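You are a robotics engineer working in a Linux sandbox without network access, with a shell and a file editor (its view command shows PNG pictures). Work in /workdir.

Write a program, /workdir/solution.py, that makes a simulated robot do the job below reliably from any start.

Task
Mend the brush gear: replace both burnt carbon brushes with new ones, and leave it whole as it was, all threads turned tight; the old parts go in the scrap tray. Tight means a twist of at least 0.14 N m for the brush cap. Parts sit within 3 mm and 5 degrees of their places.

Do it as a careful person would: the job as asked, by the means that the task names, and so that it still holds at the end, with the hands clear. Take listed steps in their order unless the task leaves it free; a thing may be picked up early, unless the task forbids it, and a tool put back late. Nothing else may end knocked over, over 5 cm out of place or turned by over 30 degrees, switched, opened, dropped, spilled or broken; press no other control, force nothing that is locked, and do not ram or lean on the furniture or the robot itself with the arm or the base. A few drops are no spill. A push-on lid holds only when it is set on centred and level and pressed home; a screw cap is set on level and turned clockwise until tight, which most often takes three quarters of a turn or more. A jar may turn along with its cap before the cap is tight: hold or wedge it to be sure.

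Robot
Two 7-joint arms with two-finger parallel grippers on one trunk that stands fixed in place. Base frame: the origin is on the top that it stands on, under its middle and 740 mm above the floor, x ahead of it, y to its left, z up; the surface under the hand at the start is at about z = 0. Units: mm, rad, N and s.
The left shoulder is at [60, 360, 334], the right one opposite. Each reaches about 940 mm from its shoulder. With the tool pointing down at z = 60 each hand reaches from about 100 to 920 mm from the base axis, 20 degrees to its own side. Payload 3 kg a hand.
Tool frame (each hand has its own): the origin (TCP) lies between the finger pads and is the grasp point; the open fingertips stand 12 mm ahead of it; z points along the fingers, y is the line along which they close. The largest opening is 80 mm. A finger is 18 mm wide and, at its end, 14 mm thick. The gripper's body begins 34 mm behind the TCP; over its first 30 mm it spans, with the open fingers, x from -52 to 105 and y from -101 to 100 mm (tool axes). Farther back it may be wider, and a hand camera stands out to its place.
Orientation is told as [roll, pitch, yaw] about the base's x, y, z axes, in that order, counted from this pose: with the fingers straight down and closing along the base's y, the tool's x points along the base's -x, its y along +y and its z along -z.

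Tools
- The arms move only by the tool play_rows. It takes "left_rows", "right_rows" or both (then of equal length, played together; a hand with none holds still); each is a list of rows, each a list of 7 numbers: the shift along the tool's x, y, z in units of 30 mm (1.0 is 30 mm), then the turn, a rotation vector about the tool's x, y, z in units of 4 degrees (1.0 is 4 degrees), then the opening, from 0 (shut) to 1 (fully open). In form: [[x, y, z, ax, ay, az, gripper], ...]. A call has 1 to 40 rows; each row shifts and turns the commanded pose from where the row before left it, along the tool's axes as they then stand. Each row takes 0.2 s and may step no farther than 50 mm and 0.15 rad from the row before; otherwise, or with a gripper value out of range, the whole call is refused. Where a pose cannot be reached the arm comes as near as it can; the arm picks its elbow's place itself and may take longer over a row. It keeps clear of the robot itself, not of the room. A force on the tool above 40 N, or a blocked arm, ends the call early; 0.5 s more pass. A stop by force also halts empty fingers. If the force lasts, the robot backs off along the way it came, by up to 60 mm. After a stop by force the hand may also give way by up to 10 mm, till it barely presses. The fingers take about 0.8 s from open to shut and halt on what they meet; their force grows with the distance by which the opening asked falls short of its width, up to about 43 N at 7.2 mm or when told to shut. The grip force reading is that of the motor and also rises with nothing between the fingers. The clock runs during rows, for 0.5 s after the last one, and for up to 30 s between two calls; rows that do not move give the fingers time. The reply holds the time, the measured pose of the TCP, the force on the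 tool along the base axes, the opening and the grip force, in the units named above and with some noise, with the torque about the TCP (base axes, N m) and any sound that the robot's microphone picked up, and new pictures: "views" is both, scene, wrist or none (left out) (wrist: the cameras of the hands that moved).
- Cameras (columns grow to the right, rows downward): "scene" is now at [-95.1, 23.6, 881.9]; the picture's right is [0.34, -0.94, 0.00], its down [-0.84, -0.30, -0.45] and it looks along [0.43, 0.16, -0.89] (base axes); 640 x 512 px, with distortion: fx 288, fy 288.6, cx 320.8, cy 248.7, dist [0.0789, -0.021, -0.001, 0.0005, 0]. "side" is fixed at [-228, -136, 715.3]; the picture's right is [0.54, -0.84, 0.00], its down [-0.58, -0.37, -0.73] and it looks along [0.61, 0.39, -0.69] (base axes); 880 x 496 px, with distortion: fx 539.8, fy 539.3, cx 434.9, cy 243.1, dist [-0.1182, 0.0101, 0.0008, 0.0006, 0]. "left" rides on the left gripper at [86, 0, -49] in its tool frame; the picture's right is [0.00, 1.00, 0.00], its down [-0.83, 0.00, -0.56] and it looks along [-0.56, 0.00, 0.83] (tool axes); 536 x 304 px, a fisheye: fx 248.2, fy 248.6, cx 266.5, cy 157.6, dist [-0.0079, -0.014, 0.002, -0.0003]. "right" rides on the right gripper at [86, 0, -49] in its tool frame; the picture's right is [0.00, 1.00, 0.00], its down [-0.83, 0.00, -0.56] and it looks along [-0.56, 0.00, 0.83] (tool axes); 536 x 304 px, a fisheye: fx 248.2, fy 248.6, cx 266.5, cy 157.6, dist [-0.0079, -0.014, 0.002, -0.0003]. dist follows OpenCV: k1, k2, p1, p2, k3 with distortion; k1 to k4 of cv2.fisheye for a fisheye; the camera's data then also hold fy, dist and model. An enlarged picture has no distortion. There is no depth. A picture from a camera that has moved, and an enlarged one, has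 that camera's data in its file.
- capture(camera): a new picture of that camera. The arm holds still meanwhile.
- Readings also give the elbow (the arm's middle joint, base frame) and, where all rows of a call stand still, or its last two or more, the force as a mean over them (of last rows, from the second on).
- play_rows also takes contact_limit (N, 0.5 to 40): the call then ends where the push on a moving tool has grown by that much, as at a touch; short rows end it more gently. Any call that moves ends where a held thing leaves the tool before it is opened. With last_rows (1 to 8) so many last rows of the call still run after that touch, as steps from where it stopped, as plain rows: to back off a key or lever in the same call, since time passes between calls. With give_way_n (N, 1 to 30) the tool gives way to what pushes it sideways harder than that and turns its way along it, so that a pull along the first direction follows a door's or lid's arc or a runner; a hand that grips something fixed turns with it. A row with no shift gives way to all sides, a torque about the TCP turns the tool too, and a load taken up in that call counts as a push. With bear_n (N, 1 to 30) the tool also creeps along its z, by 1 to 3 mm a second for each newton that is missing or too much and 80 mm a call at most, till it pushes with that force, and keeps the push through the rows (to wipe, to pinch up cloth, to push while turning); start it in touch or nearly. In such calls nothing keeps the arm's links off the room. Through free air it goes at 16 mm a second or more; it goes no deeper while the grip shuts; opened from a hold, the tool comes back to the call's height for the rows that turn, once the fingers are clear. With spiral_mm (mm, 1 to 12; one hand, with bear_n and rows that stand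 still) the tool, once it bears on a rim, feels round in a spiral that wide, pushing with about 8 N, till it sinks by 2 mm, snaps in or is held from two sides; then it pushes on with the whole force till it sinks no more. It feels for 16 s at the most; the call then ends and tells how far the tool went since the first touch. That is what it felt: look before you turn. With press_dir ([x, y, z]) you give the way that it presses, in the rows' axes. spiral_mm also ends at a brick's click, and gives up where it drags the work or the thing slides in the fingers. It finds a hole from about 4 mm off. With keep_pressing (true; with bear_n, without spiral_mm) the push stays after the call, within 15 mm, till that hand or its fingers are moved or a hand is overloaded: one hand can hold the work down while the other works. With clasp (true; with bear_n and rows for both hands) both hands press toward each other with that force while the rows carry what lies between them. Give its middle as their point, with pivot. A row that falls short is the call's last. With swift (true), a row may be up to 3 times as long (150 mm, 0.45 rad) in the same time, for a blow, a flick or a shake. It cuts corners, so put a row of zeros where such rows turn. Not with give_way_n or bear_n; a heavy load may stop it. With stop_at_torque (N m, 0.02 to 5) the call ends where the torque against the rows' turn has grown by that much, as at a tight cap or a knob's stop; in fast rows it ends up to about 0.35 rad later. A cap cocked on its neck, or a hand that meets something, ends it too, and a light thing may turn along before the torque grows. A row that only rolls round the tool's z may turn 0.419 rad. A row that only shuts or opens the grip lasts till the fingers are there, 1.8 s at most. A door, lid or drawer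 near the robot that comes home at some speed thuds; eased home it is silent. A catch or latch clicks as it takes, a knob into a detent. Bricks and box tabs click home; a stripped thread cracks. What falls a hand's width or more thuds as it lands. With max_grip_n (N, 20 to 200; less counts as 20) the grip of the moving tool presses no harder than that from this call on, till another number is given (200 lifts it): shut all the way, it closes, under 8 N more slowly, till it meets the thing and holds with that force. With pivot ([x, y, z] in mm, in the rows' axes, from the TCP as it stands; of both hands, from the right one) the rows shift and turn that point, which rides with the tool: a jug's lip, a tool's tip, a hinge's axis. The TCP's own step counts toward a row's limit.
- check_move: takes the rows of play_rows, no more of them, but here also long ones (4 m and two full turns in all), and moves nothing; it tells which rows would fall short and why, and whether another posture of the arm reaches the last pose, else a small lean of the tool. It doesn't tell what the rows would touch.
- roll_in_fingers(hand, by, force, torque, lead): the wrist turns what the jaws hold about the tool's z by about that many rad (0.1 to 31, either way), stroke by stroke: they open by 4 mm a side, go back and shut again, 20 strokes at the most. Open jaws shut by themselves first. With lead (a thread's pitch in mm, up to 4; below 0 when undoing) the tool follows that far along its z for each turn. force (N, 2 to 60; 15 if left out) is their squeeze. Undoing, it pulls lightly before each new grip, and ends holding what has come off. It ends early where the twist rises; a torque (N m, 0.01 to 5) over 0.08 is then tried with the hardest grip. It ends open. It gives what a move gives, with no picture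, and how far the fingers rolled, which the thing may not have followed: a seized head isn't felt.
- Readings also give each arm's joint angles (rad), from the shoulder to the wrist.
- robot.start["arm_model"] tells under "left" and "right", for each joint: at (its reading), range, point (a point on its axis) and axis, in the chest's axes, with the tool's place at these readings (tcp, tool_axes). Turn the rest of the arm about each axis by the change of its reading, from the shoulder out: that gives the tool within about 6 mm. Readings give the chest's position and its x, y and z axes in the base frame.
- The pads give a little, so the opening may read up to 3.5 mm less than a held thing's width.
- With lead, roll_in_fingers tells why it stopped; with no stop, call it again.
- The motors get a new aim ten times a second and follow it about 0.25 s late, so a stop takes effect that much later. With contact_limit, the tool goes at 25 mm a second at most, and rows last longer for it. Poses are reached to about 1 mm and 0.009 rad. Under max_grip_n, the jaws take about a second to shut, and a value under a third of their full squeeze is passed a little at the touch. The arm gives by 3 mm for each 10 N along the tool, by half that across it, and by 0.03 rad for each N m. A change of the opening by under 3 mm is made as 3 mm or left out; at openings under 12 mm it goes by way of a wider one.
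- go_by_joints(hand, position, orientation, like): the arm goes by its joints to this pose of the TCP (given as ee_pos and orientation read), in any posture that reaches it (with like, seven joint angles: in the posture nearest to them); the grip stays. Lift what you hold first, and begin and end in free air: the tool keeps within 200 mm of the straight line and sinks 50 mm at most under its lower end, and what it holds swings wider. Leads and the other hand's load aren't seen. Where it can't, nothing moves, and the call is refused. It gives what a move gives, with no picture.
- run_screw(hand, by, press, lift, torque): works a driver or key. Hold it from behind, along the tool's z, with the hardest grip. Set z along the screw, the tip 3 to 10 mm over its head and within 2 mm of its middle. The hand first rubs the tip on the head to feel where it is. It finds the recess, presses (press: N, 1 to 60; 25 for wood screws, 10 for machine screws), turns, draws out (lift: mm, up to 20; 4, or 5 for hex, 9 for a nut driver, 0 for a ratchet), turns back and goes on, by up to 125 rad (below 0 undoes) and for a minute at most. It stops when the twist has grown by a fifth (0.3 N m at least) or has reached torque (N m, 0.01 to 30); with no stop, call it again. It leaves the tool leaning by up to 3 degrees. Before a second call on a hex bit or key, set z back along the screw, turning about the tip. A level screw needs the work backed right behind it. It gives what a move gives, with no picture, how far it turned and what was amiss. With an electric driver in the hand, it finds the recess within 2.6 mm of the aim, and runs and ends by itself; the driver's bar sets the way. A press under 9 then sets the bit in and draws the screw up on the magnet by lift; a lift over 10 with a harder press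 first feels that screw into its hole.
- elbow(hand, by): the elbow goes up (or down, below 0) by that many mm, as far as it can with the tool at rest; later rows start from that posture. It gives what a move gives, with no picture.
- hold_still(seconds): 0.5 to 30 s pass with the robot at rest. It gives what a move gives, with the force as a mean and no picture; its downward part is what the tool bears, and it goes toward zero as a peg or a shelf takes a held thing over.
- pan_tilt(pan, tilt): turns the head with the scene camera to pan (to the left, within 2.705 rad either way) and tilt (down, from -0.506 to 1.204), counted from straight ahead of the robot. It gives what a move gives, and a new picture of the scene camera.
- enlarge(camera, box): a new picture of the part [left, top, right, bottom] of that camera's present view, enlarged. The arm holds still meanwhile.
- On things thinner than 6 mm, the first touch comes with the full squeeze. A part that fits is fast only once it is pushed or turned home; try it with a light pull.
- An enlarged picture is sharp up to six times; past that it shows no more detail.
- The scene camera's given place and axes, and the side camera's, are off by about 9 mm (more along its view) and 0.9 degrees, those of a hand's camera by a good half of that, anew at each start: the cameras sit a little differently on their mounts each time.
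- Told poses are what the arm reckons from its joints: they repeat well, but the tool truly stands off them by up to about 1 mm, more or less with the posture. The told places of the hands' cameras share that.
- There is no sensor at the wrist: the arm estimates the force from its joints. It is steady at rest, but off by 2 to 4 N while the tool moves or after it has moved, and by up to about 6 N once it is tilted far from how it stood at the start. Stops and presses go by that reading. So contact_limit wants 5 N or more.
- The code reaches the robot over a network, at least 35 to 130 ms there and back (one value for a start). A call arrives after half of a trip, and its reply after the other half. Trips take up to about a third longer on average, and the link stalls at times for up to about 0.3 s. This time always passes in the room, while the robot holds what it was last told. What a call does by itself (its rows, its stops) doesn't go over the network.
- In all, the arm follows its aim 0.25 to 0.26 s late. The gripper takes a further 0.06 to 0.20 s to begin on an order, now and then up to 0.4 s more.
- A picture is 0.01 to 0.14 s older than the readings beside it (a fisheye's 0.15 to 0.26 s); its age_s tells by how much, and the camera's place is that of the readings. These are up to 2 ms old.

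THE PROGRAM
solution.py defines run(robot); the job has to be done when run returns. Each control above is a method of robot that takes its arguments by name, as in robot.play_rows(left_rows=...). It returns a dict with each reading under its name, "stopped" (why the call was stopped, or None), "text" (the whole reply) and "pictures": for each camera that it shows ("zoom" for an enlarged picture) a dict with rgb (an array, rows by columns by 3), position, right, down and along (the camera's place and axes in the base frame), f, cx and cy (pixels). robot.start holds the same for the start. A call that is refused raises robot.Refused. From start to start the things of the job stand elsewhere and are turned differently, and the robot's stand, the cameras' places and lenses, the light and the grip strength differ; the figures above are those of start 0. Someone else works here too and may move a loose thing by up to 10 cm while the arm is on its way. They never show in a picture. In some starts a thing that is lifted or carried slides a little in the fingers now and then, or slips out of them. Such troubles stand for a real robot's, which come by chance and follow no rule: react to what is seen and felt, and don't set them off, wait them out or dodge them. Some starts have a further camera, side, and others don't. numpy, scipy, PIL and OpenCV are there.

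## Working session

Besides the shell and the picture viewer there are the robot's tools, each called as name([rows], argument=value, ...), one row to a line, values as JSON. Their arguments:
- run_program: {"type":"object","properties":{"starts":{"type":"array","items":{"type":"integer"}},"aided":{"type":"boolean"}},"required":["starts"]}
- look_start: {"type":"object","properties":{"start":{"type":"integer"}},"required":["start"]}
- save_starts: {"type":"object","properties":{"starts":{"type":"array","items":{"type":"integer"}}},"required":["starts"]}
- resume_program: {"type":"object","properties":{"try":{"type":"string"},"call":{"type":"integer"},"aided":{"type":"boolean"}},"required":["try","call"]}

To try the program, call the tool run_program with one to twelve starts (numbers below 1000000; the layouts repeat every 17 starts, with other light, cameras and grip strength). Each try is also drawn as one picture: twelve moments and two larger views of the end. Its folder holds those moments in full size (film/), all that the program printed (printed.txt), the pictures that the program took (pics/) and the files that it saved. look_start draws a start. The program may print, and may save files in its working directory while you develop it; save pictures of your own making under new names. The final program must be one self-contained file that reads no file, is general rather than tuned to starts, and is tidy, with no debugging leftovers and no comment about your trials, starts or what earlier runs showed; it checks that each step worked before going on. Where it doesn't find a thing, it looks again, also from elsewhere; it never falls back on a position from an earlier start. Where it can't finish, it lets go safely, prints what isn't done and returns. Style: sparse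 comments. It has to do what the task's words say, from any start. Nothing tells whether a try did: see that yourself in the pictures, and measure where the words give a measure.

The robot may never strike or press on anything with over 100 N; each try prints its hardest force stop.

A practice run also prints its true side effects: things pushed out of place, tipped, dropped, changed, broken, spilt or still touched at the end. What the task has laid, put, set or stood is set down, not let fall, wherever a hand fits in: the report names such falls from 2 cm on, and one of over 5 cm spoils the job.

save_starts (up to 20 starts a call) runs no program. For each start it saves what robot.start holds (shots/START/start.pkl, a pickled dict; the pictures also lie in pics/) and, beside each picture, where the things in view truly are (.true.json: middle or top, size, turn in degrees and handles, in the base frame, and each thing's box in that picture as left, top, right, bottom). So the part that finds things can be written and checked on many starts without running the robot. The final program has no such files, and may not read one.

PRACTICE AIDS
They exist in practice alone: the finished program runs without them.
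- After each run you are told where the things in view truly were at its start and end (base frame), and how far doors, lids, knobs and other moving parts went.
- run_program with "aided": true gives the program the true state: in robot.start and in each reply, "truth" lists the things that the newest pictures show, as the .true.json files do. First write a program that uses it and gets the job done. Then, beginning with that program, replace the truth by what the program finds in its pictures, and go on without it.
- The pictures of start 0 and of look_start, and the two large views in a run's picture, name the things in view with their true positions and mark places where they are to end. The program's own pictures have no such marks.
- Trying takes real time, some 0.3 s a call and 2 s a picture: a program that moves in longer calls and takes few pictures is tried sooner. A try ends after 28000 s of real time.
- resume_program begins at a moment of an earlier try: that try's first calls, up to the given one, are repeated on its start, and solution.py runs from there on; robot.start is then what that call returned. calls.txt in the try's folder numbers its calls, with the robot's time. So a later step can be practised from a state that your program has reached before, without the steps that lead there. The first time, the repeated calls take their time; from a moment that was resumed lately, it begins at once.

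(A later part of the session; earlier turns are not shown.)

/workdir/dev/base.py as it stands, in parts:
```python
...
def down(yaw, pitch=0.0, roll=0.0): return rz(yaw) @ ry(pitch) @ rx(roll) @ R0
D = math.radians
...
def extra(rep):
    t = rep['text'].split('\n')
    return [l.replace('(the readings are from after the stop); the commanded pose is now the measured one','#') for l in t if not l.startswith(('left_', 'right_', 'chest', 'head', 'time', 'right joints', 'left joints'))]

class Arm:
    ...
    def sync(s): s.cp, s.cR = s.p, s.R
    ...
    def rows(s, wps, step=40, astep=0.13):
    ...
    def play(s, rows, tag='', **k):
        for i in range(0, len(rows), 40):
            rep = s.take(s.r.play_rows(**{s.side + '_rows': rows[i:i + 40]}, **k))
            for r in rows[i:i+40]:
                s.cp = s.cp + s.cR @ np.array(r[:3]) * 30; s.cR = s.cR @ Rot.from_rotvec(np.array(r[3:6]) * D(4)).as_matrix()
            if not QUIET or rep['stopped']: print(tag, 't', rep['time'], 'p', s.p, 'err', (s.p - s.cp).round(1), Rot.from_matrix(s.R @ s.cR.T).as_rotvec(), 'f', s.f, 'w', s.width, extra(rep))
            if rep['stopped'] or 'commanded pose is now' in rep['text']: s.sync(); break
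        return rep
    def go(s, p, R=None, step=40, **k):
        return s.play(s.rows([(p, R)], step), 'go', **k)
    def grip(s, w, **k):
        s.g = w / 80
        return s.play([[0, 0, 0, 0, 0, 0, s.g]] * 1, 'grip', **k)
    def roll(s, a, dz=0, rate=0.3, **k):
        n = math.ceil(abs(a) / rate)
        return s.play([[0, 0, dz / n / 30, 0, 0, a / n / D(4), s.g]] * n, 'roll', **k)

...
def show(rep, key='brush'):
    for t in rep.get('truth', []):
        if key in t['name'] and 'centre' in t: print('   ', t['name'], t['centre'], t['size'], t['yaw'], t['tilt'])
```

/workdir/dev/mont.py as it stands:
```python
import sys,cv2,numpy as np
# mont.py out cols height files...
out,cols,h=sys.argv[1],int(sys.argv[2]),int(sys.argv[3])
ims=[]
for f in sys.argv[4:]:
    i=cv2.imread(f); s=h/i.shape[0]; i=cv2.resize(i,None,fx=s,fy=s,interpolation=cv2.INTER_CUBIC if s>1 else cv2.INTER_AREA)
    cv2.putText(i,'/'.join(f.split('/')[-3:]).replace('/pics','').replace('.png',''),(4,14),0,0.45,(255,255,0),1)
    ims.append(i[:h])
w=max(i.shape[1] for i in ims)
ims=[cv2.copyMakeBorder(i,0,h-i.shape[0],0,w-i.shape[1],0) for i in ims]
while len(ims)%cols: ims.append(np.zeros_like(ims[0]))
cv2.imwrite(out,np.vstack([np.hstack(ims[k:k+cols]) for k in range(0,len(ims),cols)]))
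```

run_program(starts=[0,17], aided=true)

```text
start 0: the program ran to its end; ended at 36 s after 21 calls; force stops 2, the hardest at 40 N; side effects: none; picture: runs/008_start0/film.png
truly, at the start (base frame, mm): new carbon brush middle [179.0, 134.0, 23.0], turned -106.0 degrees; new carbon brush middle [239.0, 246.0, 23.0], turned 113.0 degrees; brush guard middle [290.0, 64.0, 104.0], turned -135.0 degrees; scrap top [456.0, 192.0, 4.0], turned 151.0 degrees; leaflet middle [568.0, -24.0, 133.0], turned -127.0 degrees; yellow coil middle [523.0, 460.0, 12.0], turned -116.0 degrees; blue coil middle [590.0, 392.0, 12.0], turned -139.0 degrees; blue coil middle [590.0, 534.0, 12.0], turned -150.0 degrees; hand nut middle [633.0, 315.0, 8.0], turned -135.0 degrees; scrap tray middle [456.0, 192.0, 15.0], turned 151.0 degrees; red coil middle [654.0, 463.0, 12.0], turned -155.0 degrees; connection board middle [721.0, 368.0, 9.0], turned -135.0 degrees
truly, at the end (base frame, mm): new carbon brush middle [179.0, 134.0, 23.0], turned -106.0 degrees; new carbon brush middle [239.0, 246.0, 23.0], turned 113.0 degrees; brush guard middle [290.0, 64.0, 104.0], turned -135.0 degrees; scrap top [456.0, 192.0, 4.0], turned 151.0 degrees; yellow coil middle [523.0, 460.0, 12.0], turned -116.0 degrees; blue coil middle [590.0, 534.0, 12.0], turned -150.0 degrees; blue coil middle [590.0, 392.0, 12.0], turned -139.0 degrees; leaflet middle [568.0, -24.0, 133.0], turned -127.0 degrees; red coil middle [654.0, 463.0, 12.0], turned -155.0 degrees; scrap tray middle [456.0, 192.0, 15.0], turned 151.0 degrees; hand nut middle [633.0, 315.0, 8.0], turned -135.0 degrees; connection board middle [721.0, 368.0, 9.0], turned -135.0 degrees
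rce on the tool passed its limit at 40 N #']
go t 5.7 p [384.7 480.2  15.4] err [-0.3  0.2  0.4] [0. 0. 0.] f [ 0.7  1.  -0.2] w 19.8 ['stops so far: 1, the hardest at 40 N']
go t 6.5 p [384.6 479.9  12.2] err [-0.4 -0.1  1.2] [-0.     0.     0.002] f [-1.2  2.8  4.7] w 19.5 ['stops so far: 1, the hardest at 40 N']
go t 7.3 p [384.6 479.9  12.2] err [-0.4 -0.1  3.2] [-0.    -0.002  0.002] f [-0.9 -1.1 10. ] w 19.8 ['stops so far: 1, the hardest at 40 N']
go t 8.2 p [384.6 479.9  12.2] err [-0.4 -0.1  5.2] [-0.    -0.002  0.002] f [-2.6 -1.8 16.3] w 19.8 ['stops so far: 1, the hardest at 40 N']
go t 9.2 p [384.6 479.3  24.7] err [-0.4 -0.7 -0.3] [0. 0. 0.] f [ 0.5 -0.3 -0.8] w 19.8 ['stops so far: 1, the hardest at 40 N']
go t 10.7 p [384.6 480.3  12.2] err [-0.4  0.3 12.2] [0. 0. 0.] f [0.4 0.6 1.1] w 19.8 ['stops so far: 1, the hardest at 40 N', "stopped in row 4 (left hand): the force on the tool changed by as much as was asked; the commanded pose now lies on the row's line, as far along as the tool got"]
go t 11.6 p [385.5 479.5  19.8] err [ 0.5 -0.5 -0.2] [0. 0. 0.] f [ 0.2  0.6 -1.5] w 19.8 ['stops so far: 1, the hardest at 40 N']
bear t 13.8 p [385.5 479.4  12.3] err [ 0.5 -0.6 -7.7] [-0.    -0.002  0.   ] f [-1.3  0.   4.5] w 19.8 ['stops so far: 1, the hardest at 40 N']
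still t 14.8 p [385.5 479.4  12.3] err [0. 0. 0.] [0. 0. 0.] f [-1.3  0.1  4.4] w 19.8 ['stops so far: 1, the hardest at 40 N']
case 90 45 [-0.5  0.1 -1.3] [-0.405  0.272 -0.197  2.548  0.813  1.031  0.283]
go t 24.9 p [384.7 480.1  15.2] err [-0.3  0.1 15.2] [0.    0.001 0.006] f [-1.1  0.4  1.6] w 19.8 ['stops so far: 2, the hardest at 40 N', 'stopped in row 14 (left hand): the force on the tool passed its limit at 40 N #']
case 90 60 [ 0.9 -0.2 -0.1] [-0.489  0.415 -0.204  2.414  0.827  1.316  0.204]
go t 30.7 p [385.2 480.5  22.2] err [ 0.2  0.5 22.2] [ 0.006 -0.001 -0.   ] f [-1.2 -0.5  1.6] w 19.8 ['stops so far: 2, the hardest at 40 N', "stopped in row 13 (left hand): the force on the tool changed by as much as was asked; the commanded pose now lies on the row's line, as far along as the tool got"]
case 90 72 [0.7 0.4 0.3] [-0.565  0.55  -0.188  2.299  0.834  1.539  0.161]
go t 35.5 p [384.8 480.8  35.7] err [-0.2  0.8 35.7] [-0.005  0.001  0.003] f [-0.4  0.8  2. ] w 19.8 ['stops so far: 2, the hardest at 40 N', "stopped in row 10 (left hand): the force on the tool changed by as much as was asked; the commanded pose now lies on the row's line, as far along as the tool got"]

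start 17: the program ran to its end; ended at 31 s after 15 calls; force stops 1, the hardest at 40 N; side effects: none; picture: runs/008_start17/film.png
truly, at the start (base frame, mm): new carbon brush middle [179.0, 134.0, 23.0], turned -106.0 degrees; new carbon brush middle [239.0, 246.0, 23.0], turned 113.0 degrees; brush guard middle [290.0, 64.0, 104.0], turned -135.0 degrees; scrap top [456.0, 192.0, 4.0], turned 151.0 degrees; leaflet middle [568.0, -24.0, 133.0], turned -127.0 degrees; yellow coil middle [523.0, 460.0, 12.0], turned -116.0 degrees; blue coil middle [590.0, 534.0, 12.0], turned -150.0 degrees; blue coil middle [590.0, 392.0, 12.0], turned -139.0 degrees; red coil middle [654.0, 463.0, 12.0], turned -155.0 degrees; scrap tray middle [456.0, 192.0, 15.0], turned 151.0 degrees; hand nut middle [633.0, 315.0, 8.0], turned -135.0 degrees; connection board middle [721.0, 368.0, 9.0], turned -135.0 degrees
truly, at the end (base frame, mm): new carbon brush middle [179.0, 134.0, 23.0], turned -106.0 degrees; new carbon brush middle [239.0, 246.0, 23.0], turned 113.0 degrees; brush guard middle [290.0, 64.0, 104.0], turned -135.0 degrees; scrap top [456.0, 192.0, 4.0], turned 151.0 degrees; yellow coil middle [523.0, 460.0, 12.0], turned -116.0 degrees; blue coil middle [590.0, 534.0, 12.0], turned -150.0 degrees; blue coil middle [590.0, 392.0, 12.0], turned -139.0 degrees; leaflet middle [568.0, -24.0, 133.0], turned -127.0 degrees; red coil middle [654.0, 463.0, 12.0], turned -155.0 degrees; scrap tray middle [456.0, 192.0, 15.0], turned 151.0 degrees; hand nut middle [633.0, 315.0, 8.0], turned -135.0 degrees; connection board middle [721.0, 368.0, 9.0], turned -135.0 degrees
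case -90 30 [-0.4  0.7 -0. ] [-0.281  0.157 -0.206  2.67   0.766  0.742 -2.744]
go t 12.4 p [384.2 479.4  15.4] err [-0.8 -0.6 15.4] [ 0.002 -0.    -0.001] f [2.6 1.4 0.8] w 19.7 ['stops so far: 1, the hardest at 40 N', 'stopped in row 15 (left hand): the force on the tool passed its limit at 40 N #']
case -90 45 [ 1.4 -0.4 -0.5] [-0.375  0.271 -0.222  2.546  0.82   1.035 -2.866]
go t 18.2 p [386.6 479.4  32.8] err [ 1.6 -0.6 32.8] [-0.001  0.002  0.003] f [0.9 2.3 0.4] w 19.7 ['stops so far: 1, the hardest at 40 N', "stopped in row 10 (left hand): the force on the tool changed by as much as was asked; the commanded pose now lies on the row's line, as far along as the tool got"]
case -90 60 [-0.6  0.3  0.7] [-0.478  0.414 -0.218  2.416  0.829  1.321 -2.943]
go t 21.9 p [384.6 480.1  59.5] err [-0.4  0.1 59.5] [ 0.003 -0.002 -0.003] f [ 4.6  0.3 -0.9] w 19.7 ['stops so far: 1, the hardest at 40 N', "stopped in row 5 (left hand): the force on the tool changed by as much as was asked; the commanded pose now lies on the row's line, as far along as the tool got"]
case 0 45 [0.1 0.3 0.1] [-0.468  0.269 -0.138  2.545  0.789  1.031 -1.278]
go t 30.8 p [385.3 480.4  41.8] err [ 0.3  0.4 41.8] [ 0.     0.002 -0.004] f [2.3 0.8 1.1] w 19.7 ['stops so far: 1, the hardest at 40 N', "stopped in row 9 (left hand): the force on the tool changed by as much as was asked; the commanded pose now lies on the row's line, as far along as the tool got"]
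```

```bash
cd /workdir; for R in $(ls -d runs/* | tail -2); do cat $R/printed.txt | cut -c1-200; ls -l --time-style=full-iso $R | cut -c30-; done
```

```text
go t 4.8 p [385.6 480.7  12.2] err [0.6 0.7 7.2] [ 0.     0.002 -0.002] f [-0.5  0.1  1. ] w 19.8 ['stops so far: 1, the hardest at 40 N', 'stopped in row 9 (left hand): the force on the tool passed i
go t 5.7 p [384.7 480.2  15.4] err [-0.3  0.2  0.4] [0. 0. 0.] f [ 0.7  1.  -0.2] w 19.8 ['stops so far: 1, the hardest at 40 N']
go t 6.5 p [384.6 479.9  12.2] err [-0.4 -0.1  1.2] [-0.     0.     0.002] f [-1.2  2.8  4.7] w 19.5 ['stops so far: 1, the hardest at 40 N']
go t 7.3 p [384.6 479.9  12.2] err [-0.4 -0.1  3.2] [-0.    -0.002  0.002] f [-0.9 -1.1 10. ] w 19.8 ['stops so far: 1, the hardest at 40 N']
go t 8.2 p [384.6 479.9  12.2] err [-0.4 -0.1  5.2] [-0.    -0.002  0.002] f [-2.6 -1.8 16.3] w 19.8 ['stops so far: 1, the hardest at 40 N']
go t 9.2 p [384.6 479.3  24.7] err [-0.4 -0.7 -0.3] [0. 0. 0.] f [ 0.5 -0.3 -0.8] w 19.8 ['stops so far: 1, the hardest at 40 N']
go t 10.7 p [384.6 480.3  12.2] err [-0.4  0.3 12.2] [0. 0. 0.] f [0.4 0.6 1.1] w 19.8 ['stops so far: 1, the hardest at 40 N', "stopped in row 4 (left hand): the force on the tool changed by as much 
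go t 11.6 p [385.5 479.5  19.8] err [ 0.5 -0.5 -0.2] [0. 0. 0.] f [ 0.2  0.6 -1.5] w 19.8 ['stops so far: 1, the hardest at 40 N']
bear t 13.8 p [385.5 479.4  12.3] err [ 0.5 -0.6 -7.7] [-0.    -0.002  0.   ] f [-1.3  0.   4.5] w 19.8 ['stops so far: 1, the hardest at 40 N']
still t 14.8 p [385.5 479.4  12.3] err [0. 0. 0.] [0. 0. 0.] f [-1.3  0.1  4.4] w 19.8 ['stops so far: 1, the hardest at 40 N']
case 90 45 [-0.5  0.1 -1.3] [-0.405  0.272 -0.197  2.548  0.813  1.031  0.283]
go t 24.9 p [384.7 480.1  15.2] err [-0.3  0.1 15.2] [0.    0.001 0.006] f [-1.1  0.4  1.6] w 19.8 ['stops so far: 2, the hardest at 40 N', 'stopped in row 14 (left hand): the force on the tool passed
case 90 60 [ 0.9 -0.2 -0.1] [-0.489  0.415 -0.204  2.414  0.827  1.316  0.204]
go t 30.7 p [385.2 480.5  22.2] err [ 0.2  0.5 22.2] [ 0.006 -0.001 -0.   ] f [-1.2 -0.5  1.6] w 19.8 ['stops so far: 2, the hardest at 40 N', "stopped in row 13 (left hand): the force on the tool cha
case 90 72 [0.7 0.4 0.3] [-0.565  0.55  -0.188  2.299  0.834  1.539  0.161]
go t 35.5 p [384.8 480.8  35.7] err [-0.2  0.8 35.7] [-0.005  0.001  0.003] f [-0.4  0.8  2. ] w 19.8 ['stops so far: 2, the hardest at 40 N', "stopped in row 10 (left hand): the force on the tool cha

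404 1970-01-01 00:00:00.000000000 +0000 calls.txt
096 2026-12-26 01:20:54.327572193 +0000 film
196 1970-01-01 00:00:00.000000000 +0000 film.png
096 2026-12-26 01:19:37.042383957 +0000 pics
676 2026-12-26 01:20:42.212851868 +0000 printed.txt
212 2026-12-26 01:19:36.493820847 +0000 solution.py
case -90 30 [-0.4  0.7 -0. ] [-0.281  0.157 -0.206  2.67   0.766  0.742 -2.744]
go t 12.4 p [384.2 479.4  15.4] err [-0.8 -0.6 15.4] [ 0.002 -0.    -0.001] f [2.6 1.4 0.8] w 19.7 ['stops so far: 1, the hardest at 40 N', 'stopped in row 15 (left hand): the force on the tool passed
case -90 45 [ 1.4 -0.4 -0.5] [-0.375  0.271 -0.222  2.546  0.82   1.035 -2.866]
go t 18.2 p [386.6 479.4  32.8] err [ 1.6 -0.6 32.8] [-0.001  0.002  0.003] f [0.9 2.3 0.4] w 19.7 ['stops so far: 1, the hardest at 40 N', "stopped in row 10 (left hand): the force on the tool change
case -90 60 [-0.6  0.3  0.7] [-0.478  0.414 -0.218  2.416  0.829  1.321 -2.943]
go t 21.9 p [384.6 480.1  59.5] err [-0.4  0.1 59.5] [ 0.003 -0.002 -0.003] f [ 4.6  0.3 -0.9] w 19.7 ['stops so far: 1, the hardest at 40 N', "stopped in row 5 (left hand): the force on the tool chan
case 0 45 [0.1 0.3 0.1] [-0.468  0.269 -0.138  2.545  0.789  1.031 -1.278]
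go t 30.8 p [385.3 480.4  41.8] err [ 0.3  0.4 41.8] [ 0.     0.002 -0.004] f [2.3 0.8 1.1] w 19.7 ['stops so far: 1, the hardest at 40 N', "stopped in row 9 (left hand): the force on the tool changed

87 1970-01-01 00:00:00.000000000 +0000 calls.txt
96 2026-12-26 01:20:46.211572557 +0000 film
42 1970-01-01 00:00:00.000000000 +0000 film.png
96 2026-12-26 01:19:37.130600886 +0000 pics
54 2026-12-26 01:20:34.268505299 +0000 printed.txt
12 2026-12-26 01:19:36.623004657 +0000 solution.py
```

```bash
cd /workdir; sed -i "s/'head', 'time', /'head', 'time', 'stops so far', /" dev/base.py; tail -1 runs/006_start0/calls.txt; cat > dev/e7.py <<'EOF'
def run(robot):
    global QUIET
    QUIET=True
    A = Arm(robot, 'right'); A.g=0
    y=down(D(45)); y2=down(D(135))
    A.go([456,192,154], y)
    A.go([456,192,55], y)
    QUIET=False
    A.go([456,192,47], y, step=3)
    QUIET=True
    A.grip(30)
    A.go([456,192,160], y)
    A.go([179,134,160], y2)
    yb=down(D(164))
    A.go([179,134,100], yb)
    robot.enlarge(camera='right', box=[208, 100, 328, 220])
    A.go([179,134,42], yb, step=15)
    QUIET=False
    A.grip(0)
    QUIET=True
    A.go([179,134,140], yb)
    robot.enlarge(camera='right', box=[198, 160, 338, 300])
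    c=np.array([314.5,88.4,0])
    QUIET=False
    A.go(c+[0,0,140], y2)
    A.go(c+[0,0,133], y2)
    show(robot.enlarge(camera='right', box=[198, 160, 338, 300]),'new')
    A.play([[0,0,0,0,0,0,0]]*2, 'spiral', bear_n=10, spiral_mm=3); A.sync()
    show(robot.enlarge(camera='right', box=[198, 160, 338, 300]),'new')
EOF
cat dev/base.py dev/e7.py > solution.py
```

```text
98 132.1 s enlarge
```

resume_program(try="006_start0", call=98, aided=true)

```text
start 0: the program ran to its end; ended at 160 s after 17 calls; force stops 1, the hardest at 40 N; side effects: br new0 is still touched; picture: runs/009_start0/film.png
truly, at the start (base frame, mm): new carbon brush middle [179.0, 134.0, 23.0], turned -106.0 degrees; new carbon brush middle [239.0, 246.0, 23.0], turned 113.0 degrees; brush guard middle [290.0, 64.0, 104.0], turned -135.0 degrees; scrap top [456.0, 192.0, 4.0], turned 151.0 degrees; leaflet middle [568.0, -24.0, 133.0], turned -127.0 degrees; yellow coil middle [523.0, 460.0, 12.0], turned -116.0 degrees; blue coil middle [590.0, 392.0, 12.0], turned -139.0 degrees; blue coil middle [590.0, 534.0, 12.0], turned -150.0 degrees; hand nut middle [633.0, 315.0, 8.0], turned -135.0 degrees; scrap tray middle [456.0, 192.0, 15.0], turned 151.0 degrees; red coil middle [654.0, 463.0, 12.0], turned -155.0 degrees; connection board middle [721.0, 368.0, 9.0], turned -135.0 degrees
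truly, at the end (base frame, mm): new carbon brush middle [315.0, 88.0, 82.0], turned -135.0 degrees; new carbon brush middle [239.0, 246.0, 23.0], turned 113.0 degrees; brush cap middle [348.0, -37.0, 14.0], turned 56.0 degrees; brush cap middle [265.0, 39.0, 94.0], turned -135.0 degrees; brush guard middle [299.0, -131.0, 30.0], turned -135.0 degrees; burnt carbon brush middle [456.0, 192.0, 27.0], turned -45.0 degrees; scrap top [456.0, 192.0, 4.0], turned 151.0 degrees; scrap tray middle [456.0, 192.0, 15.0], turned 151.0 degrees; leaflet middle [568.0, -24.0, 133.0], turned -127.0 degrees; hand nut middle [633.0, 315.0, 8.0], turned -135.0 degrees; blue coil middle [590.0, 392.0, 12.0], turned -139.0 degrees; yellow coil middle [523.0, 460.0, 12.0], turned -116.0 degrees
go t 137.8 p [455.5 192.7  48.2] err [-0.5  0.7  1.2] [-0.002 -0.005  0.006] f [1.7 1.9 1.6] w 11.8 []
grip t 148.1 p [179.3 134.1  41.3] err [ 0.3  0.1 -0.7] [-0.001 -0.003  0.007] f [0.9 1.5 1.2] w 11.8 []
go t 150.9 p [314.6  88.6 139.5] err [ 0.1  0.2 -0.5] [0.    0.    0.007] f [-0.2  1.7 -1.3] w 11.8 []
go t 151.8 p [314.6  88.5 132.4] err [ 0.1  0.1 -0.6] [0.    0.    0.007] f [ 0.9  0.7 -1.7] w 11.8 []
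    new carbon brush [314.0, 89.0, 114.0] [12.0, 20.0, 46.0] -134.0 0
    new carbon brush [239.0, 246.0, 23.0] [12.0, 20.0, 46.0] 113.0 0
spiral t 159.8 p [314.6  87.5 100.3] err [  0.1  -0.9 -32.7] [ 0.007 -0.003  0.002] f [ 1.7  3.2 -0.7] w 11.8 ['the right tool went since the first touch: [-0.1, -0.9, 0.1]', 'stopped in row 2 (right hand): it sank and bears again, or is held from two sides; the commanded pose is now the measured one']
    new carbon brush [315.0, 88.0, 82.0] [12.0, 20.0, 46.0] -135.0 1
    new carbon brush [239.0, 246.0, 23.0] [12.0, 20.0, 46.0] 113.0 0
```

```bash
cd /workdir; R=$(ls -d runs/* | tail -1); python3 dev/mont.py tmp/a.png 4 480 $(ls $R/pics/*.png | tail -4); tail -3 $R/calls.txt
```

```text
113 151.9 s enlarge
114 159.8 s play_rows
115 159.9 s enlarge
```

View /workdir/tmp/a.png

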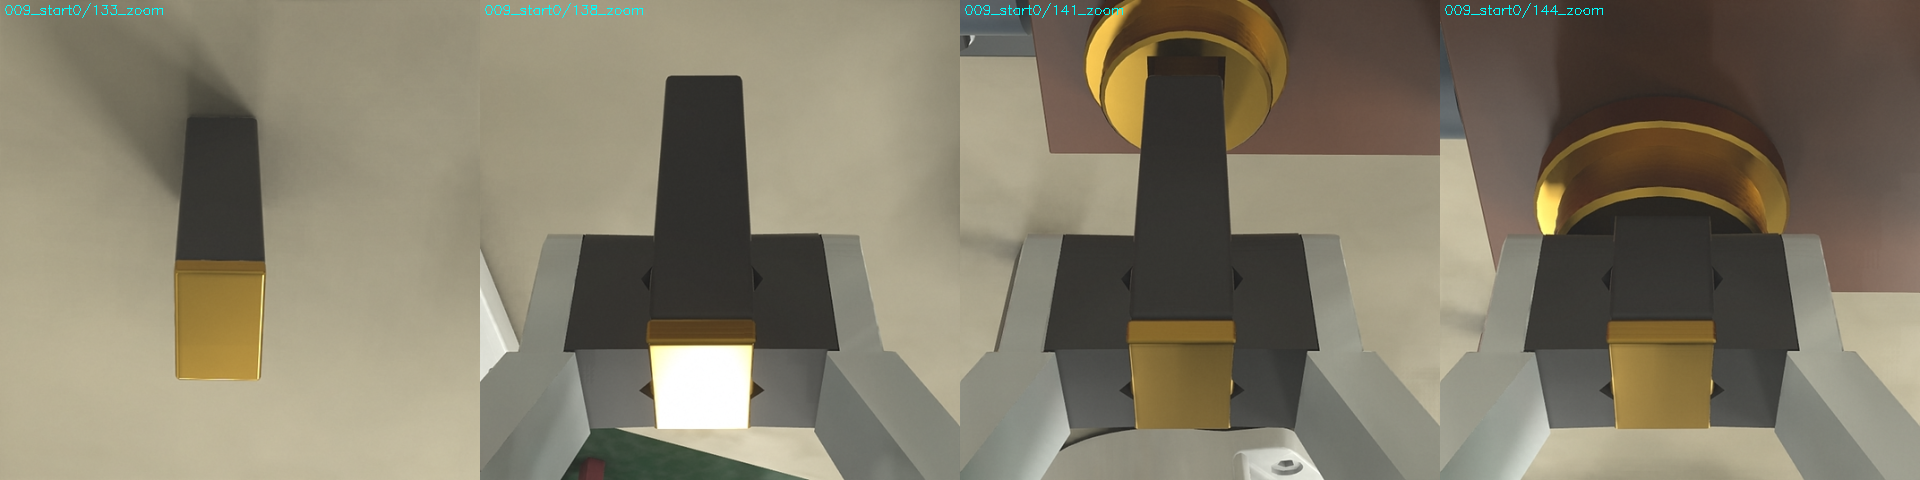

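```bash
cd /workdir; cat > dev/e8.py <<'EOF'
def run(robot):
    global QUIET
    QUIET=True
    A = Arm(robot, 'right'); A.g=0
    A.grip(25)
    y2=down(D(150))
    A.go(A.cp+[0,0,40])
    c=np.array([265.1,38.9,0]); A.g=48/80
    A.go(c+[0,0,140], y2)
    A.go(c+[0,0,100], y2, step=15)
    A.grip(0)
    def rd(tag):
        r=A.last; print(tag, 'yaw', round(math.degrees(r['right_orientation'][2]),1), 'tz', A.tq[2], 'f', A.f, 'z', A.p[2], extra(r))
    rd('start')
    for a in [-2,-3,-5,-10,-10,10,10,5,5,3,3,3,3,3,5,5,5,5,10,10,10,15]:
        A.play([[0,0,0,0,0,a/4/2,0]]*2); rd(a)
    show(robot.capture(camera='right'),'cap')
EOF
cat dev/base.py dev/e8.py > solution.py
```

```text
(no output)
```

resume_program(try="009_start0", call=115, aided=true)

```text
start 0: the program ran to its end; ended at 189 s after 28 calls; force stops 1, the hardest at 40 N; side effects: br cap1 is still touched; picture: runs/010_start0/film.png
truly, at the start (base frame, mm): new carbon brush middle [179.0, 134.0, 23.0], turned -106.0 degrees; new carbon brush middle [239.0, 246.0, 23.0], turned 113.0 degrees; brush guard middle [290.0, 64.0, 104.0], turned -135.0 degrees; scrap top [456.0, 192.0, 4.0], turned 151.0 degrees; leaflet middle [568.0, -24.0, 133.0], turned -127.0 degrees; yellow coil middle [523.0, 460.0, 12.0], turned -116.0 degrees; blue coil middle [590.0, 392.0, 12.0], turned -139.0 degrees; blue coil middle [590.0, 534.0, 12.0], turned -150.0 degrees; hand nut middle [633.0, 315.0, 8.0], turned -135.0 degrees; scrap tray middle [456.0, 192.0, 15.0], turned 151.0 degrees; red coil middle [654.0, 463.0, 12.0], turned -155.0 degrees; connection board middle [721.0, 368.0, 9.0], turned -135.0 degrees
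truly, at the end (base frame, mm): new carbon brush middle [315.0, 88.0, 81.0], turned -135.0 degrees; new carbon brush middle [239.0, 246.0, 23.0], turned 113.0 degrees; brush cap middle [348.0, -37.0, 14.0], turned 56.0 degrees; brush cap middle [265.0, 39.0, 94.0], turned -135.0 degrees; brush guard middle [299.0, -131.0, 30.0], turned -135.0 degrees; burnt carbon brush middle [456.0, 192.0, 27.0], turned -45.0 degrees; scrap top [456.0, 192.0, 4.0], turned 151.0 degrees; scrap tray middle [456.0, 192.0, 15.0], turned 151.0 degrees; leaflet middle [568.0, -24.0, 133.0], turned -127.0 degrees
start yaw 149.8 tz -0.14 f [ 1.9  1.6 -1.9] z 100.1 []
-2 yaw 151.3 tz -0.25 f [ 1.4  0.3 -1.3] z 100.0 []
-3 yaw 154.8 tz -0.38 f [ 1.3  0.9 -0.4] z 100.1 []
-5 yaw 159.8 tz -0.23 f [ 2.3 -0.2  0.3] z 100.1 []
-10 yaw 169.8 tz 0.04 f [-0.4  0.1  1. ] z 100.2 []
-10 yaw -179.9 tz -0.05 f [-0.1  0.8  0. ] z 100.2 []
10 yaw 170.1 tz 0.1 f [-0.7  1.5  1.5] z 100.2 []
10 yaw 160.5 tz 0.06 f [0.5 0.1 0.4] z 100.1 []
5 yaw 155.6 tz 0.06 f [-1.5  0.6  0.5] z 100.1 []
5 yaw 150.4 tz 0.16 f [-0.8  1.1  1.4] z 100.0 []
3 yaw 148.2 tz 0.72 f [-2.1  2.1  1.8] z 99.9 []
3 yaw 145.1 tz 0.64 f [-3.6  3.8  1.2] z 99.8 []
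3 yaw 142.5 tz 0.73 f [-2.4  5.2 -0.1] z 99.8 []
3 yaw 139.6 tz 0.74 f [-1.9  5.1 -0.2] z 99.8 []
3 yaw 136.4 tz 0.7 f [-2.4  4.4 -0.1] z 99.8 []
5 yaw 131.2 tz 0.65 f [-1.3  6.2  0.6] z 99.8 []
5 yaw 126.4 tz 0.52 f [-3.5  6.9  1.4] z 99.8 []
5 yaw 121.5 tz 0.71 f [-0.4  5.2  1. ] z 99.8 []
5 yaw 116.1 tz 0.31 f [-1.3  6.8 -0.3] z 99.8 []
10 yaw 106.2 tz 0.51 f [-1.7  6.3 -0.1] z 99.8 []
10 yaw 96.1 tz 0.76 f [ 0.6  2.  -0.1] z 99.7 []
10 yaw 86.3 tz 0.6 f [ 1.6  5.3 -0.3] z 99.9 []
 t 189.0 p [265.   39.5 100.1] err [-0.1  0.6  0.1] [0.003 0.004 0.13 ] f [0.1 1.1 0.8] w 37.1 ['stopped in row 2 (right hand): the force on the tool passed its limit at 40 N #']
15 yaw 77.5 tz -0.2 f [0.1 1.1 0.8] z 100.1 ['stopped in row 2 (right hand): the force on the tool passed its limit at 40 N #']
    brush cap [348.0, -37.0, 14.0] [38.0, 38.0, 28.0] 56.0 0
    brush cap [265.0, 39.0, 94.0] [38.0, 38.0, 28.0] -135.0 0
```

```bash
cd /workdir; tail -1 runs/010_start0/calls.txt; cat > dev/e9.py <<'EOF'
def run(robot):
    global QUIET
    QUIET=True
    A = Arm(robot, 'right'); A.g=0
    def rd(tag):
        r=A.last; print(tag, 't',r['time'],'yaw', round(math.degrees(r['right_orientation'][2]),1), 'tz', A.tq[2], 'f', A.f, 'p', A.p, 'w',A.width, extra(r))
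    A.grip(46)
    c=np.array([265.1,38.9,100])
    A.go(c,down(D(78)))
    A.roll(D(108),rate=.41)
    for s in range(4):
        A.grip(0)
        A.roll(D(-270),-1.5,rate=.41); rd('un')
        if s<3:
            A.grip(46); A.roll(D(270),rate=.41)
    A.go(A.cp+[0,0,4]); rd('pull')
    A.go(A.cp+[0,0,30],step=10); rd('up')
    A.roll(D(40),rate=.41)
    A.go(A.cp+[1,0.5,-25],step=10); rd('near')
    show(robot.enlarge(camera='right', box=[178, 120, 358, 300]),'cap')
    A.play([[0,0,0,0,0,0,0]]*8, 'bear', bear_n=6); A.sync(); rd('bear')
    show(robot.enlarge(camera='right', box=[178, 120, 358, 300]),'cap')
    A.roll(D(-40),rate=.2,bear_n=6); A.sync(); rd('back')
    for s in range(5):
        for k in range(2):
            r=A.roll(D(135),rate=.3,bear_n=5,stop_at_torque=0.35); A.sync(); rd('on')
            if r['stopped']: break
        if r['stopped']: break
        A.grip(46); A.roll(D(-270),rate=.41); A.grip(0)
    show(robot.enlarge(camera='right', box=[178, 120, 358, 300]),'cap')
EOF
cat dev/base.py dev/e9.py > solution.py
```

```text
143 189.2 s capture
```

resume_program(try="010_start0", call=143, aided=true)

```text
start 0: the program ran to its end; ended at 289 s after 51 calls; force stops 1, the hardest at 40 N; side effects: br cap1 is still touched; picture: runs/011_start0/film.png
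truly, at the start (base frame, mm): new carbon brush middle [179.0, 134.0, 23.0], turned -106.0 degrees; new carbon brush middle [239.0, 246.0, 23.0], turned 113.0 degrees; brush guard middle [290.0, 64.0, 104.0], turned -135.0 degrees; scrap top [456.0, 192.0, 4.0], turned 151.0 degrees; leaflet middle [568.0, -24.0, 133.0], turned -127.0 degrees; yellow coil middle [523.0, 460.0, 12.0], turned -116.0 degrees; blue coil middle [590.0, 392.0, 12.0], turned -139.0 degrees; blue coil middle [590.0, 534.0, 12.0], turned -150.0 degrees; hand nut middle [633.0, 315.0, 8.0], turned -135.0 degrees; scrap tray middle [456.0, 192.0, 15.0], turned 151.0 degrees; red coil middle [654.0, 463.0, 12.0], turned -155.0 degrees; connection board middle [721.0, 368.0, 9.0], turned -135.0 degrees
truly, at the end (base frame, mm): new carbon brush middle [315.0, 88.0, 81.0], turned -135.0 degrees; new carbon brush middle [239.0, 246.0, 23.0], turned 113.0 degrees; brush cap middle [348.0, -37.0, 14.0], turned 56.0 degrees; brush cap middle [265.0, 39.0, 94.0], turned -45.0 degrees; brush guard middle [299.0, -131.0, 30.0], turned -135.0 degrees; burnt carbon brush middle [456.0, 192.0, 27.0], turned -45.0 degrees; scrap top [456.0, 192.0, 4.0], turned 151.0 degrees; scrap tray middle [456.0, 192.0, 15.0], turned 151.0 degrees; leaflet middle [568.0, -24.0, 133.0], turned -127.0 degrees
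un t 197.9 yaw -119.7 tz -0.06 f [-1.1  1.1  0.5] p [264.9  39.3 101.1] w 36.8 []
un t 206.2 yaw -119.3 tz -0.09 f [-2.6  0.7  1.7] p [264.9  39.1 103. ] w 36.8 []
un t 215.8 yaw -119.7 tz 0.11 f [ 1.8 -1.5  1.2] p [264.6  39.  103.8] w 37.1 []
un t 225.1 yaw -119.5 tz -0.11 f [-1.8 -0.7 -0.3] p [265.1  39.  105. ] w 37.1 []
pull t 226.0 yaw -119.7 tz -0.18 f [ 0.2 -0.1 -0.6] p [264.9  39.1 108.5] w 37.1 []
up t 227.2 yaw -119.8 tz -0.07 f [-0.4  1.1 -0.9] p [265.   38.9 138.6] w 37.1 []
near t 229.5 yaw -160.0 tz -0.07 f [0.3 0.4 2.1] p [266.4  39.2 114. ] w 37.1 []
    brush cap [348.0, -37.0, 14.0] [38.0, 38.0, 28.0] 56.0 0
    brush cap [267.0, 39.0, 109.0] [38.0, 38.0, 28.0] -174.0 0
bear t 231.9 yaw -160.0 tz -0.03 f [0.5 1.9 1.2] p [266.6  39.3 107.5] w 37.1 []
    brush cap [348.0, -37.0, 14.0] [38.0, 38.0, 28.0] 56.0 0
    brush cap [267.0, 39.0, 103.0] [38.0, 38.0, 28.0] -174.0 0
back t 233.5 yaw -119.8 tz 0.16 f [1.5 3.  7.2] p [266.1  40.5 107. ] w 37.1 []
on t 235.8 yaw 104.8 tz -0.07 f [-4.9 -4.3  4.4] p [265.5  38.2 105.9] w 37.1 []
on t 238.2 yaw -30.2 tz -0.04 f [-5.6  1.9  4.1] p [264.2  39.6 105.9] w 37.1 []
on t 246.8 yaw 104.9 tz -0.05 f [-4.2 -5.9  6. ] p [265.3  38.3 103.6] w 37.1 []
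on t 249.1 yaw -29.9 tz -0.2 f [-6.5 -1.5  5.3] p [263.9  39.4 102.9] w 37.1 []
on t 257.5 yaw 105.2 tz 0.03 f [-3.7 -1.9  5.2] p [265.1  38.3 101.4] w 37.1 []
on t 259.9 yaw -30.0 tz -0.02 f [-4.8  0.6  2.6] p [264.4  39.4 100.7] w 37.1 []
on t 268.5 yaw 105.0 tz -0.17 f [-4.3 -0.3  4.8] p [265.2  38.4  98.3] w 37.1 []
on t 271.6 yaw -29.8 tz 0.07 f [-7.4  2.5  3.4] p [264.1  39.4  97.6] w 37.1 []
on t 280.5 yaw 104.6 tz 0.03 f [-2.8 -6.1  4.6] p [265.1  37.9  96.3] w 37.1 []
on t 282.8 yaw -30.1 tz 0.05 f [-6.7  1.4  4. ] p [263.8  39.7  95.5] w 37.1 []
    brush cap [348.0, -37.0, 14.0] [38.0, 38.0, 28.0] 56.0 0
    brush cap [265.0, 39.0, 94.0] [38.0, 38.0, 28.0] -45.0 0
```

```bash
cd /workdir; R=$(ls -d runs/* | tail -1); head -8 $R/printed.txt; python3 dev/mont.py tmp/a.png 3 400 $(ls $R/pics/*.png | tail -3); tail -3 $R/calls.txt
```

```text
un t 197.9 yaw -119.7 tz -0.06 f [-1.1  1.1  0.5] p [264.9  39.3 101.1] w 36.8 []
un t 206.2 yaw -119.3 tz -0.09 f [-2.6  0.7  1.7] p [264.9  39.1 103. ] w 36.8 []
un t 215.8 yaw -119.7 tz 0.11 f [ 1.8 -1.5  1.2] p [264.6  39.  103.8] w 37.1 []
un t 225.1 yaw -119.5 tz -0.11 f [-1.8 -0.7 -0.3] p [265.1  39.  105. ] w 37.1 []
pull t 226.0 yaw -119.7 tz -0.18 f [ 0.2 -0.1 -0.6] p [264.9  39.1 108.5] w 37.1 []
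up t 227.2 yaw -119.8 tz -0.07 f [-0.4  1.1 -0.9] p [265.   38.9 138.6] w 37.1 []
near t 229.5 yaw -160.0 tz -0.07 f [0.3 0.4 2.1] p [266.4  39.2 114. ] w 37.1 []
    brush cap [348.0, -37.0, 14.0] [38.0, 38.0, 28.0] 56.0 0
192 287.5 s play_rows
193 289.2 s play_rows
194 289.4 s enlarge
```

View /workdir/tmp/a.png

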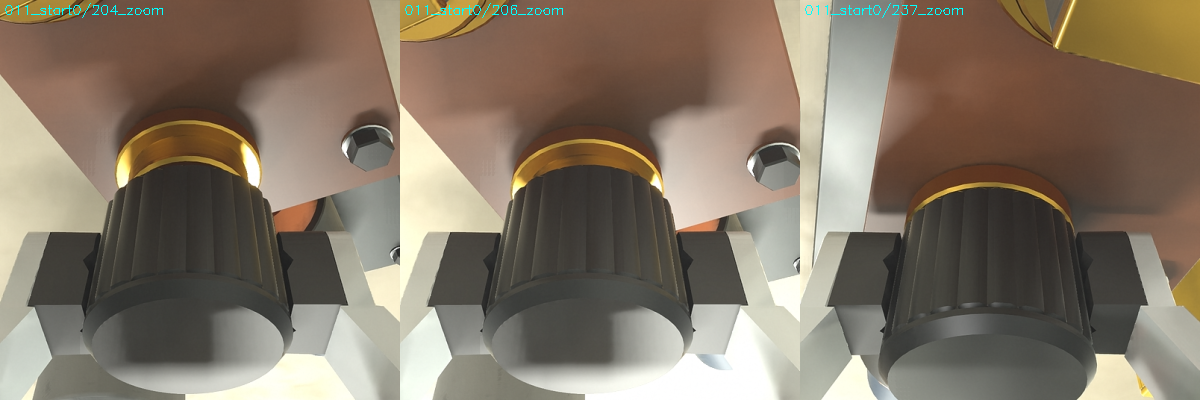

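```bash
cd /workdir; cat > dev/geo.py <<'EOF'
import math

import cv2
import numpy as np
from scipy.spatial.transform import Rotation

UP = np.array([0.0, 0.0, 1.0])
DOWN0 = np.diag([-1.0, 1.0, -1.0])
rad = math.radians


def rotvec(v):
    return cv2.Rodrigues(np.asarray(v, float))[0]


def rot_z(a):
    return rotvec([0, 0, a])


def vec(*xyz):
    return np.array(xyz, float)


def wrap(a, period=2 * math.pi):
    return (a + period / 2) % period - period / 2


class Pose:
    def __init__(self, p, R):
        self.p, self.R = np.array(p, float), np.array(R, float)

    def __call__(self, pts):
        return np.asarray(pts, float) @ self.R.T + self.p

    def __mul__(self, other):
        return Pose(self(other.p), self.R @ other.R)

    def local(self, pts):
        return (np.asarray(pts, float) - self.p) @ self.R

    def inv(self):
        return Pose(-self.R.T @ self.p, self.R.T)

    def moved(self, shift):
        return Pose(self.p + shift, self.R)

    @property
    def yaw(self):
        return math.atan2(self.R[1, 0], self.R[0, 0])


def flat(x, y, z, yaw):
    return Pose((x, y, z), rot_z(yaw))


class View:
    """One picture with its lens and its place; `mount` holds the camera's own error."""

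    def __init__(self, pic, mount=None):
        self.rgb = np.ascontiguousarray(pic["rgb"])
        self.h, self.w = self.rgb.shape[:2]
        self.told = Pose(pic["position"], np.column_stack([pic["right"], pic["down"], pic["along"]]))
        self.told.R = Rotation.from_matrix(self.told.R).as_matrix()
        self.f = vec(pic["f"], pic.get("fy", pic["f"]))
        self.c = vec(pic["cx"], pic["cy"])
        self.dist = pic.get("dist")
        self.fisheye = pic.get("model") == "fisheye"
        self.mount = np.zeros(6) if mount is None else mount

    @property
    def pose(self):
        return self.told * Pose(self.mount[:3], rotvec(self.mount[3:]))

    def project(self, pts, pose=None):
        q = (pose or self.pose).local(pts)
        if self.fisheye:
            r = np.hypot(q[..., 0], q[..., 1]) + 1e-9
            t = np.minimum(np.arctan2(r, q[..., 2]), 1.5)
            t2, k = t * t, self.dist
            xy = q[..., :2] * (t * (1 + t2 * (k[0] + t2 * (k[1] + t2 * (k[2] + t2 * k[3])))) / r)[..., None]
        else:
            xy = q[..., :2] / np.maximum(q[..., 2:], 1e-3)
            if self.dist is not None:
                k1, k2, p1, p2, k3 = self.dist
                x, y = xy[..., 0], xy[..., 1]
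                r2 = np.minimum(x * x + y * y, 2.6)
                g = 1 + r2 * (k1 + r2 * (k2 + r2 * k3))
                xy = np.stack([x * g + 2 * p1 * x * y + p2 * (r2 + 2 * x * x),
                               y * g + p1 * (r2 + 2 * y * y) + 2 * p2 * x * y], -1)
        return np.clip(xy * self.f + self.c, -1e4, 1e4)

    def inside(self, px, margin=2):
        ok = (px[..., 0] >= margin) & (px[..., 0] <= self.w - 1 - margin)
        ok &= (px[..., 1] >= margin) & (px[..., 1] <= self.h - 1 - margin)
        if self.fisheye:
            ok &= np.linalg.norm(px - self.c, axis=-1) < 0.48 * self.w - margin
        return ok


def sample(img, px):
    shape = px.shape[:-1]
    m = px.reshape(-1, 2).astype(np.float32)
    pad = -len(m) % 1024
    m = np.vstack([m, np.zeros((pad, 2), np.float32)]).reshape(-1, 1024, 2)
    out = cv2.remap(img, m, None, cv2.INTER_LINEAR, borderMode=cv2.BORDER_REPLICATE)
    out = out.reshape(-1, *img.shape[2:])
    return out[:len(out) - pad].reshape(*shape, *img.shape[2:])


def grid(x0, x1, y0, y1, step, z):
    x, y = np.meshgrid(np.arange(x0, x1, step), np.arange(y0, y1, step), indexing="ij")
    return np.stack([x, y, np.full(x.shape, z)], -1).astype(float)
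EOF
cat > dev/coarse.py <<'EOF'
def yellowness(rgb):
    r, g, b = np.moveaxis(rgb.astype(np.float32) + 4, -1, 0)
    return np.clip((np.log(g / b) - 0.45) / 0.3, 0, 1) * np.clip((0.55 - np.log(r / g)) / 0.15, 0, 1) * (r > g * 0.9)


def spot_gear(view):
    """Rough pose of the gear from its guard: x points away from the rotor."""
    cell = 4
    pts = grid(0, 900, -500, 700, cell, 112)
    px = view.project(pts)
    yellow = sample(yellowness(view.rgb).astype(np.float32), px) * view.inside(px)
    k = grid(-96, 97, -96, 97, cell, 0)
    best = (0, None, None)
    for a in np.arange(0, math.pi, rad(5)):
        q = np.abs(k @ rot_z(a))
        core = (q[..., 0] < 58) & (q[..., 1] < 24)
        ring = (q[..., 0] < 90) & (q[..., 1] < 56) & ~((q[..., 0] < 68) & (q[..., 1] < 32))
        score = cv2.filter2D(yellow.astype(np.float32), -1, (core / core.sum() - ring / ring.sum()).astype(np.float32))
        top = np.unravel_index(score.argmax(), score.shape)
        if score[top] > best[0]:
            best = (score[top], pts[top], a)
    score, at, a = best
    if score < 0.6:
        return None
    grey = view.rgb.astype(np.float32).mean(-1)
    rotor = grid(-200, -120, -40, 41, 8, 10)
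    poses = [flat(at[0], at[1], 0, a + turn) for turn in (0, math.pi)]
    return min(poses, key=lambda g: np.median(sample(grey, view.project(g(rotor)))))
EOF
cat > dev/t1.py <<'EOF'
exec(open('dev/geo.py').read()); exec(open('dev/coarse.py').read())
import pickle,json,time
for s in range(17):
    d=pickle.load(open(f'shots/{s}/start.pkl','rb')); t=time.time()
    g=spot_gear(View(d['pictures']['scene']))
    T=[t for t in json.load(open(f'shots/{s}/pics/000_scene.true.json'))['things'] if t['name']=='brush guard'][0]
    print(s, None if g is None else (g.p[:2]-T['centre'][:2], round(math.degrees(g.yaw))), round(time.time()-t,2), end=' | ')
EOF
python3 dev/t1.py
cat > dev/e10.py <<'EOF'
def run(robot):
    global QUIET
    QUIET=True
    L = Arm(robot, 'left'); A = Arm(robot, 'right')
    G = spot_gear(View(robot.start['pictures']['scene']))
    L.go([200, 760, 400], down(D(70)), step=50)
    v=View(robot.start['pictures']['scene'])
    px=v.project(np.array([[80,-100,0],[80,480,0],[560,480,0],[560,100,0],[400,-100,0.]]))
    box=[int(max(0,px[:,0].min())),int(max(0,px[:,1].min())),int(px[:,0].max()),int(px[:,1].max())]
    robot.enlarge(camera='scene', box=box)
    A.go([A.p[0]-60,A.p[1]+30,max(A.p[2],340)])
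    def shot(u,vv,z,yaw,pitch=0):
        R=down(G.yaw+D(yaw),D(pitch))
        while True:
            dy=G.yaw+D(yaw)-shot.y
            if abs(dy)<2.5: break
            shot.y+=math.copysign(1.5,dy); A.go(A.cp,down(shot.y))
        shot.y=G.yaw+D(yaw)
        A.play(A.rows([(G([u,vv,z]),R)],45,.145)+[[0,0,0,0,0,0,1]],views='wrist')
        print(u,vv,z,yaw,pitch,(A.p-A.cp).round(1),A.q.round(2))
    shot.y=0
    shot(0,0,330,-70)
    shot(30,-20,215,-70)
    shot(20,0,215,0)
    shot(-30,20,215,90)
    shot(-10,0,215,180)
    shot(0,150,340,170)
    shot(0,150,340,90)
    shot(150,150,340,60)
    shot(150,100,340,-20)
EOF
cat dev/base.py dev/geo.py dev/coarse.py dev/e10.py > solution.py
```

```text
0 (array([-6., -8.]), 45) 0.22 | 1 (array([-21.,  -3.]), 45) 0.23 | 2 (array([-13.,   5.]), 45) 0.22 | 3 (array([ 5., -5.]), 45) 0.22 | 4 (array([-1., -3.]), 45) 0.21 | 5 (array([-3.,  4.]), 45) 0.21 | 6 (array([-6., 16.]), 45) 0.2 | 7 (array([-10.,  -4.]), 45) 0.24 | 8 (array([-10.,  -4.]), 45) 0.25 | 9 (array([-13.,  -3.]), 45) 0.23 | 10 (array([-14.,  16.]), 45) 0.21 | 11 (array([-18.,  -4.]), 45) 0.22 | 12 (array([-14., -12.]), 45) 0.27 | 13 (array([-14., -12.]), 45) 0.21 | 14 (array([-2.,  8.]), 45) 0.21 | 15 (array([ -6., -12.]), 45) 0.22 | 16 (array([2., 4.]), 45) 0.21 | 
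```

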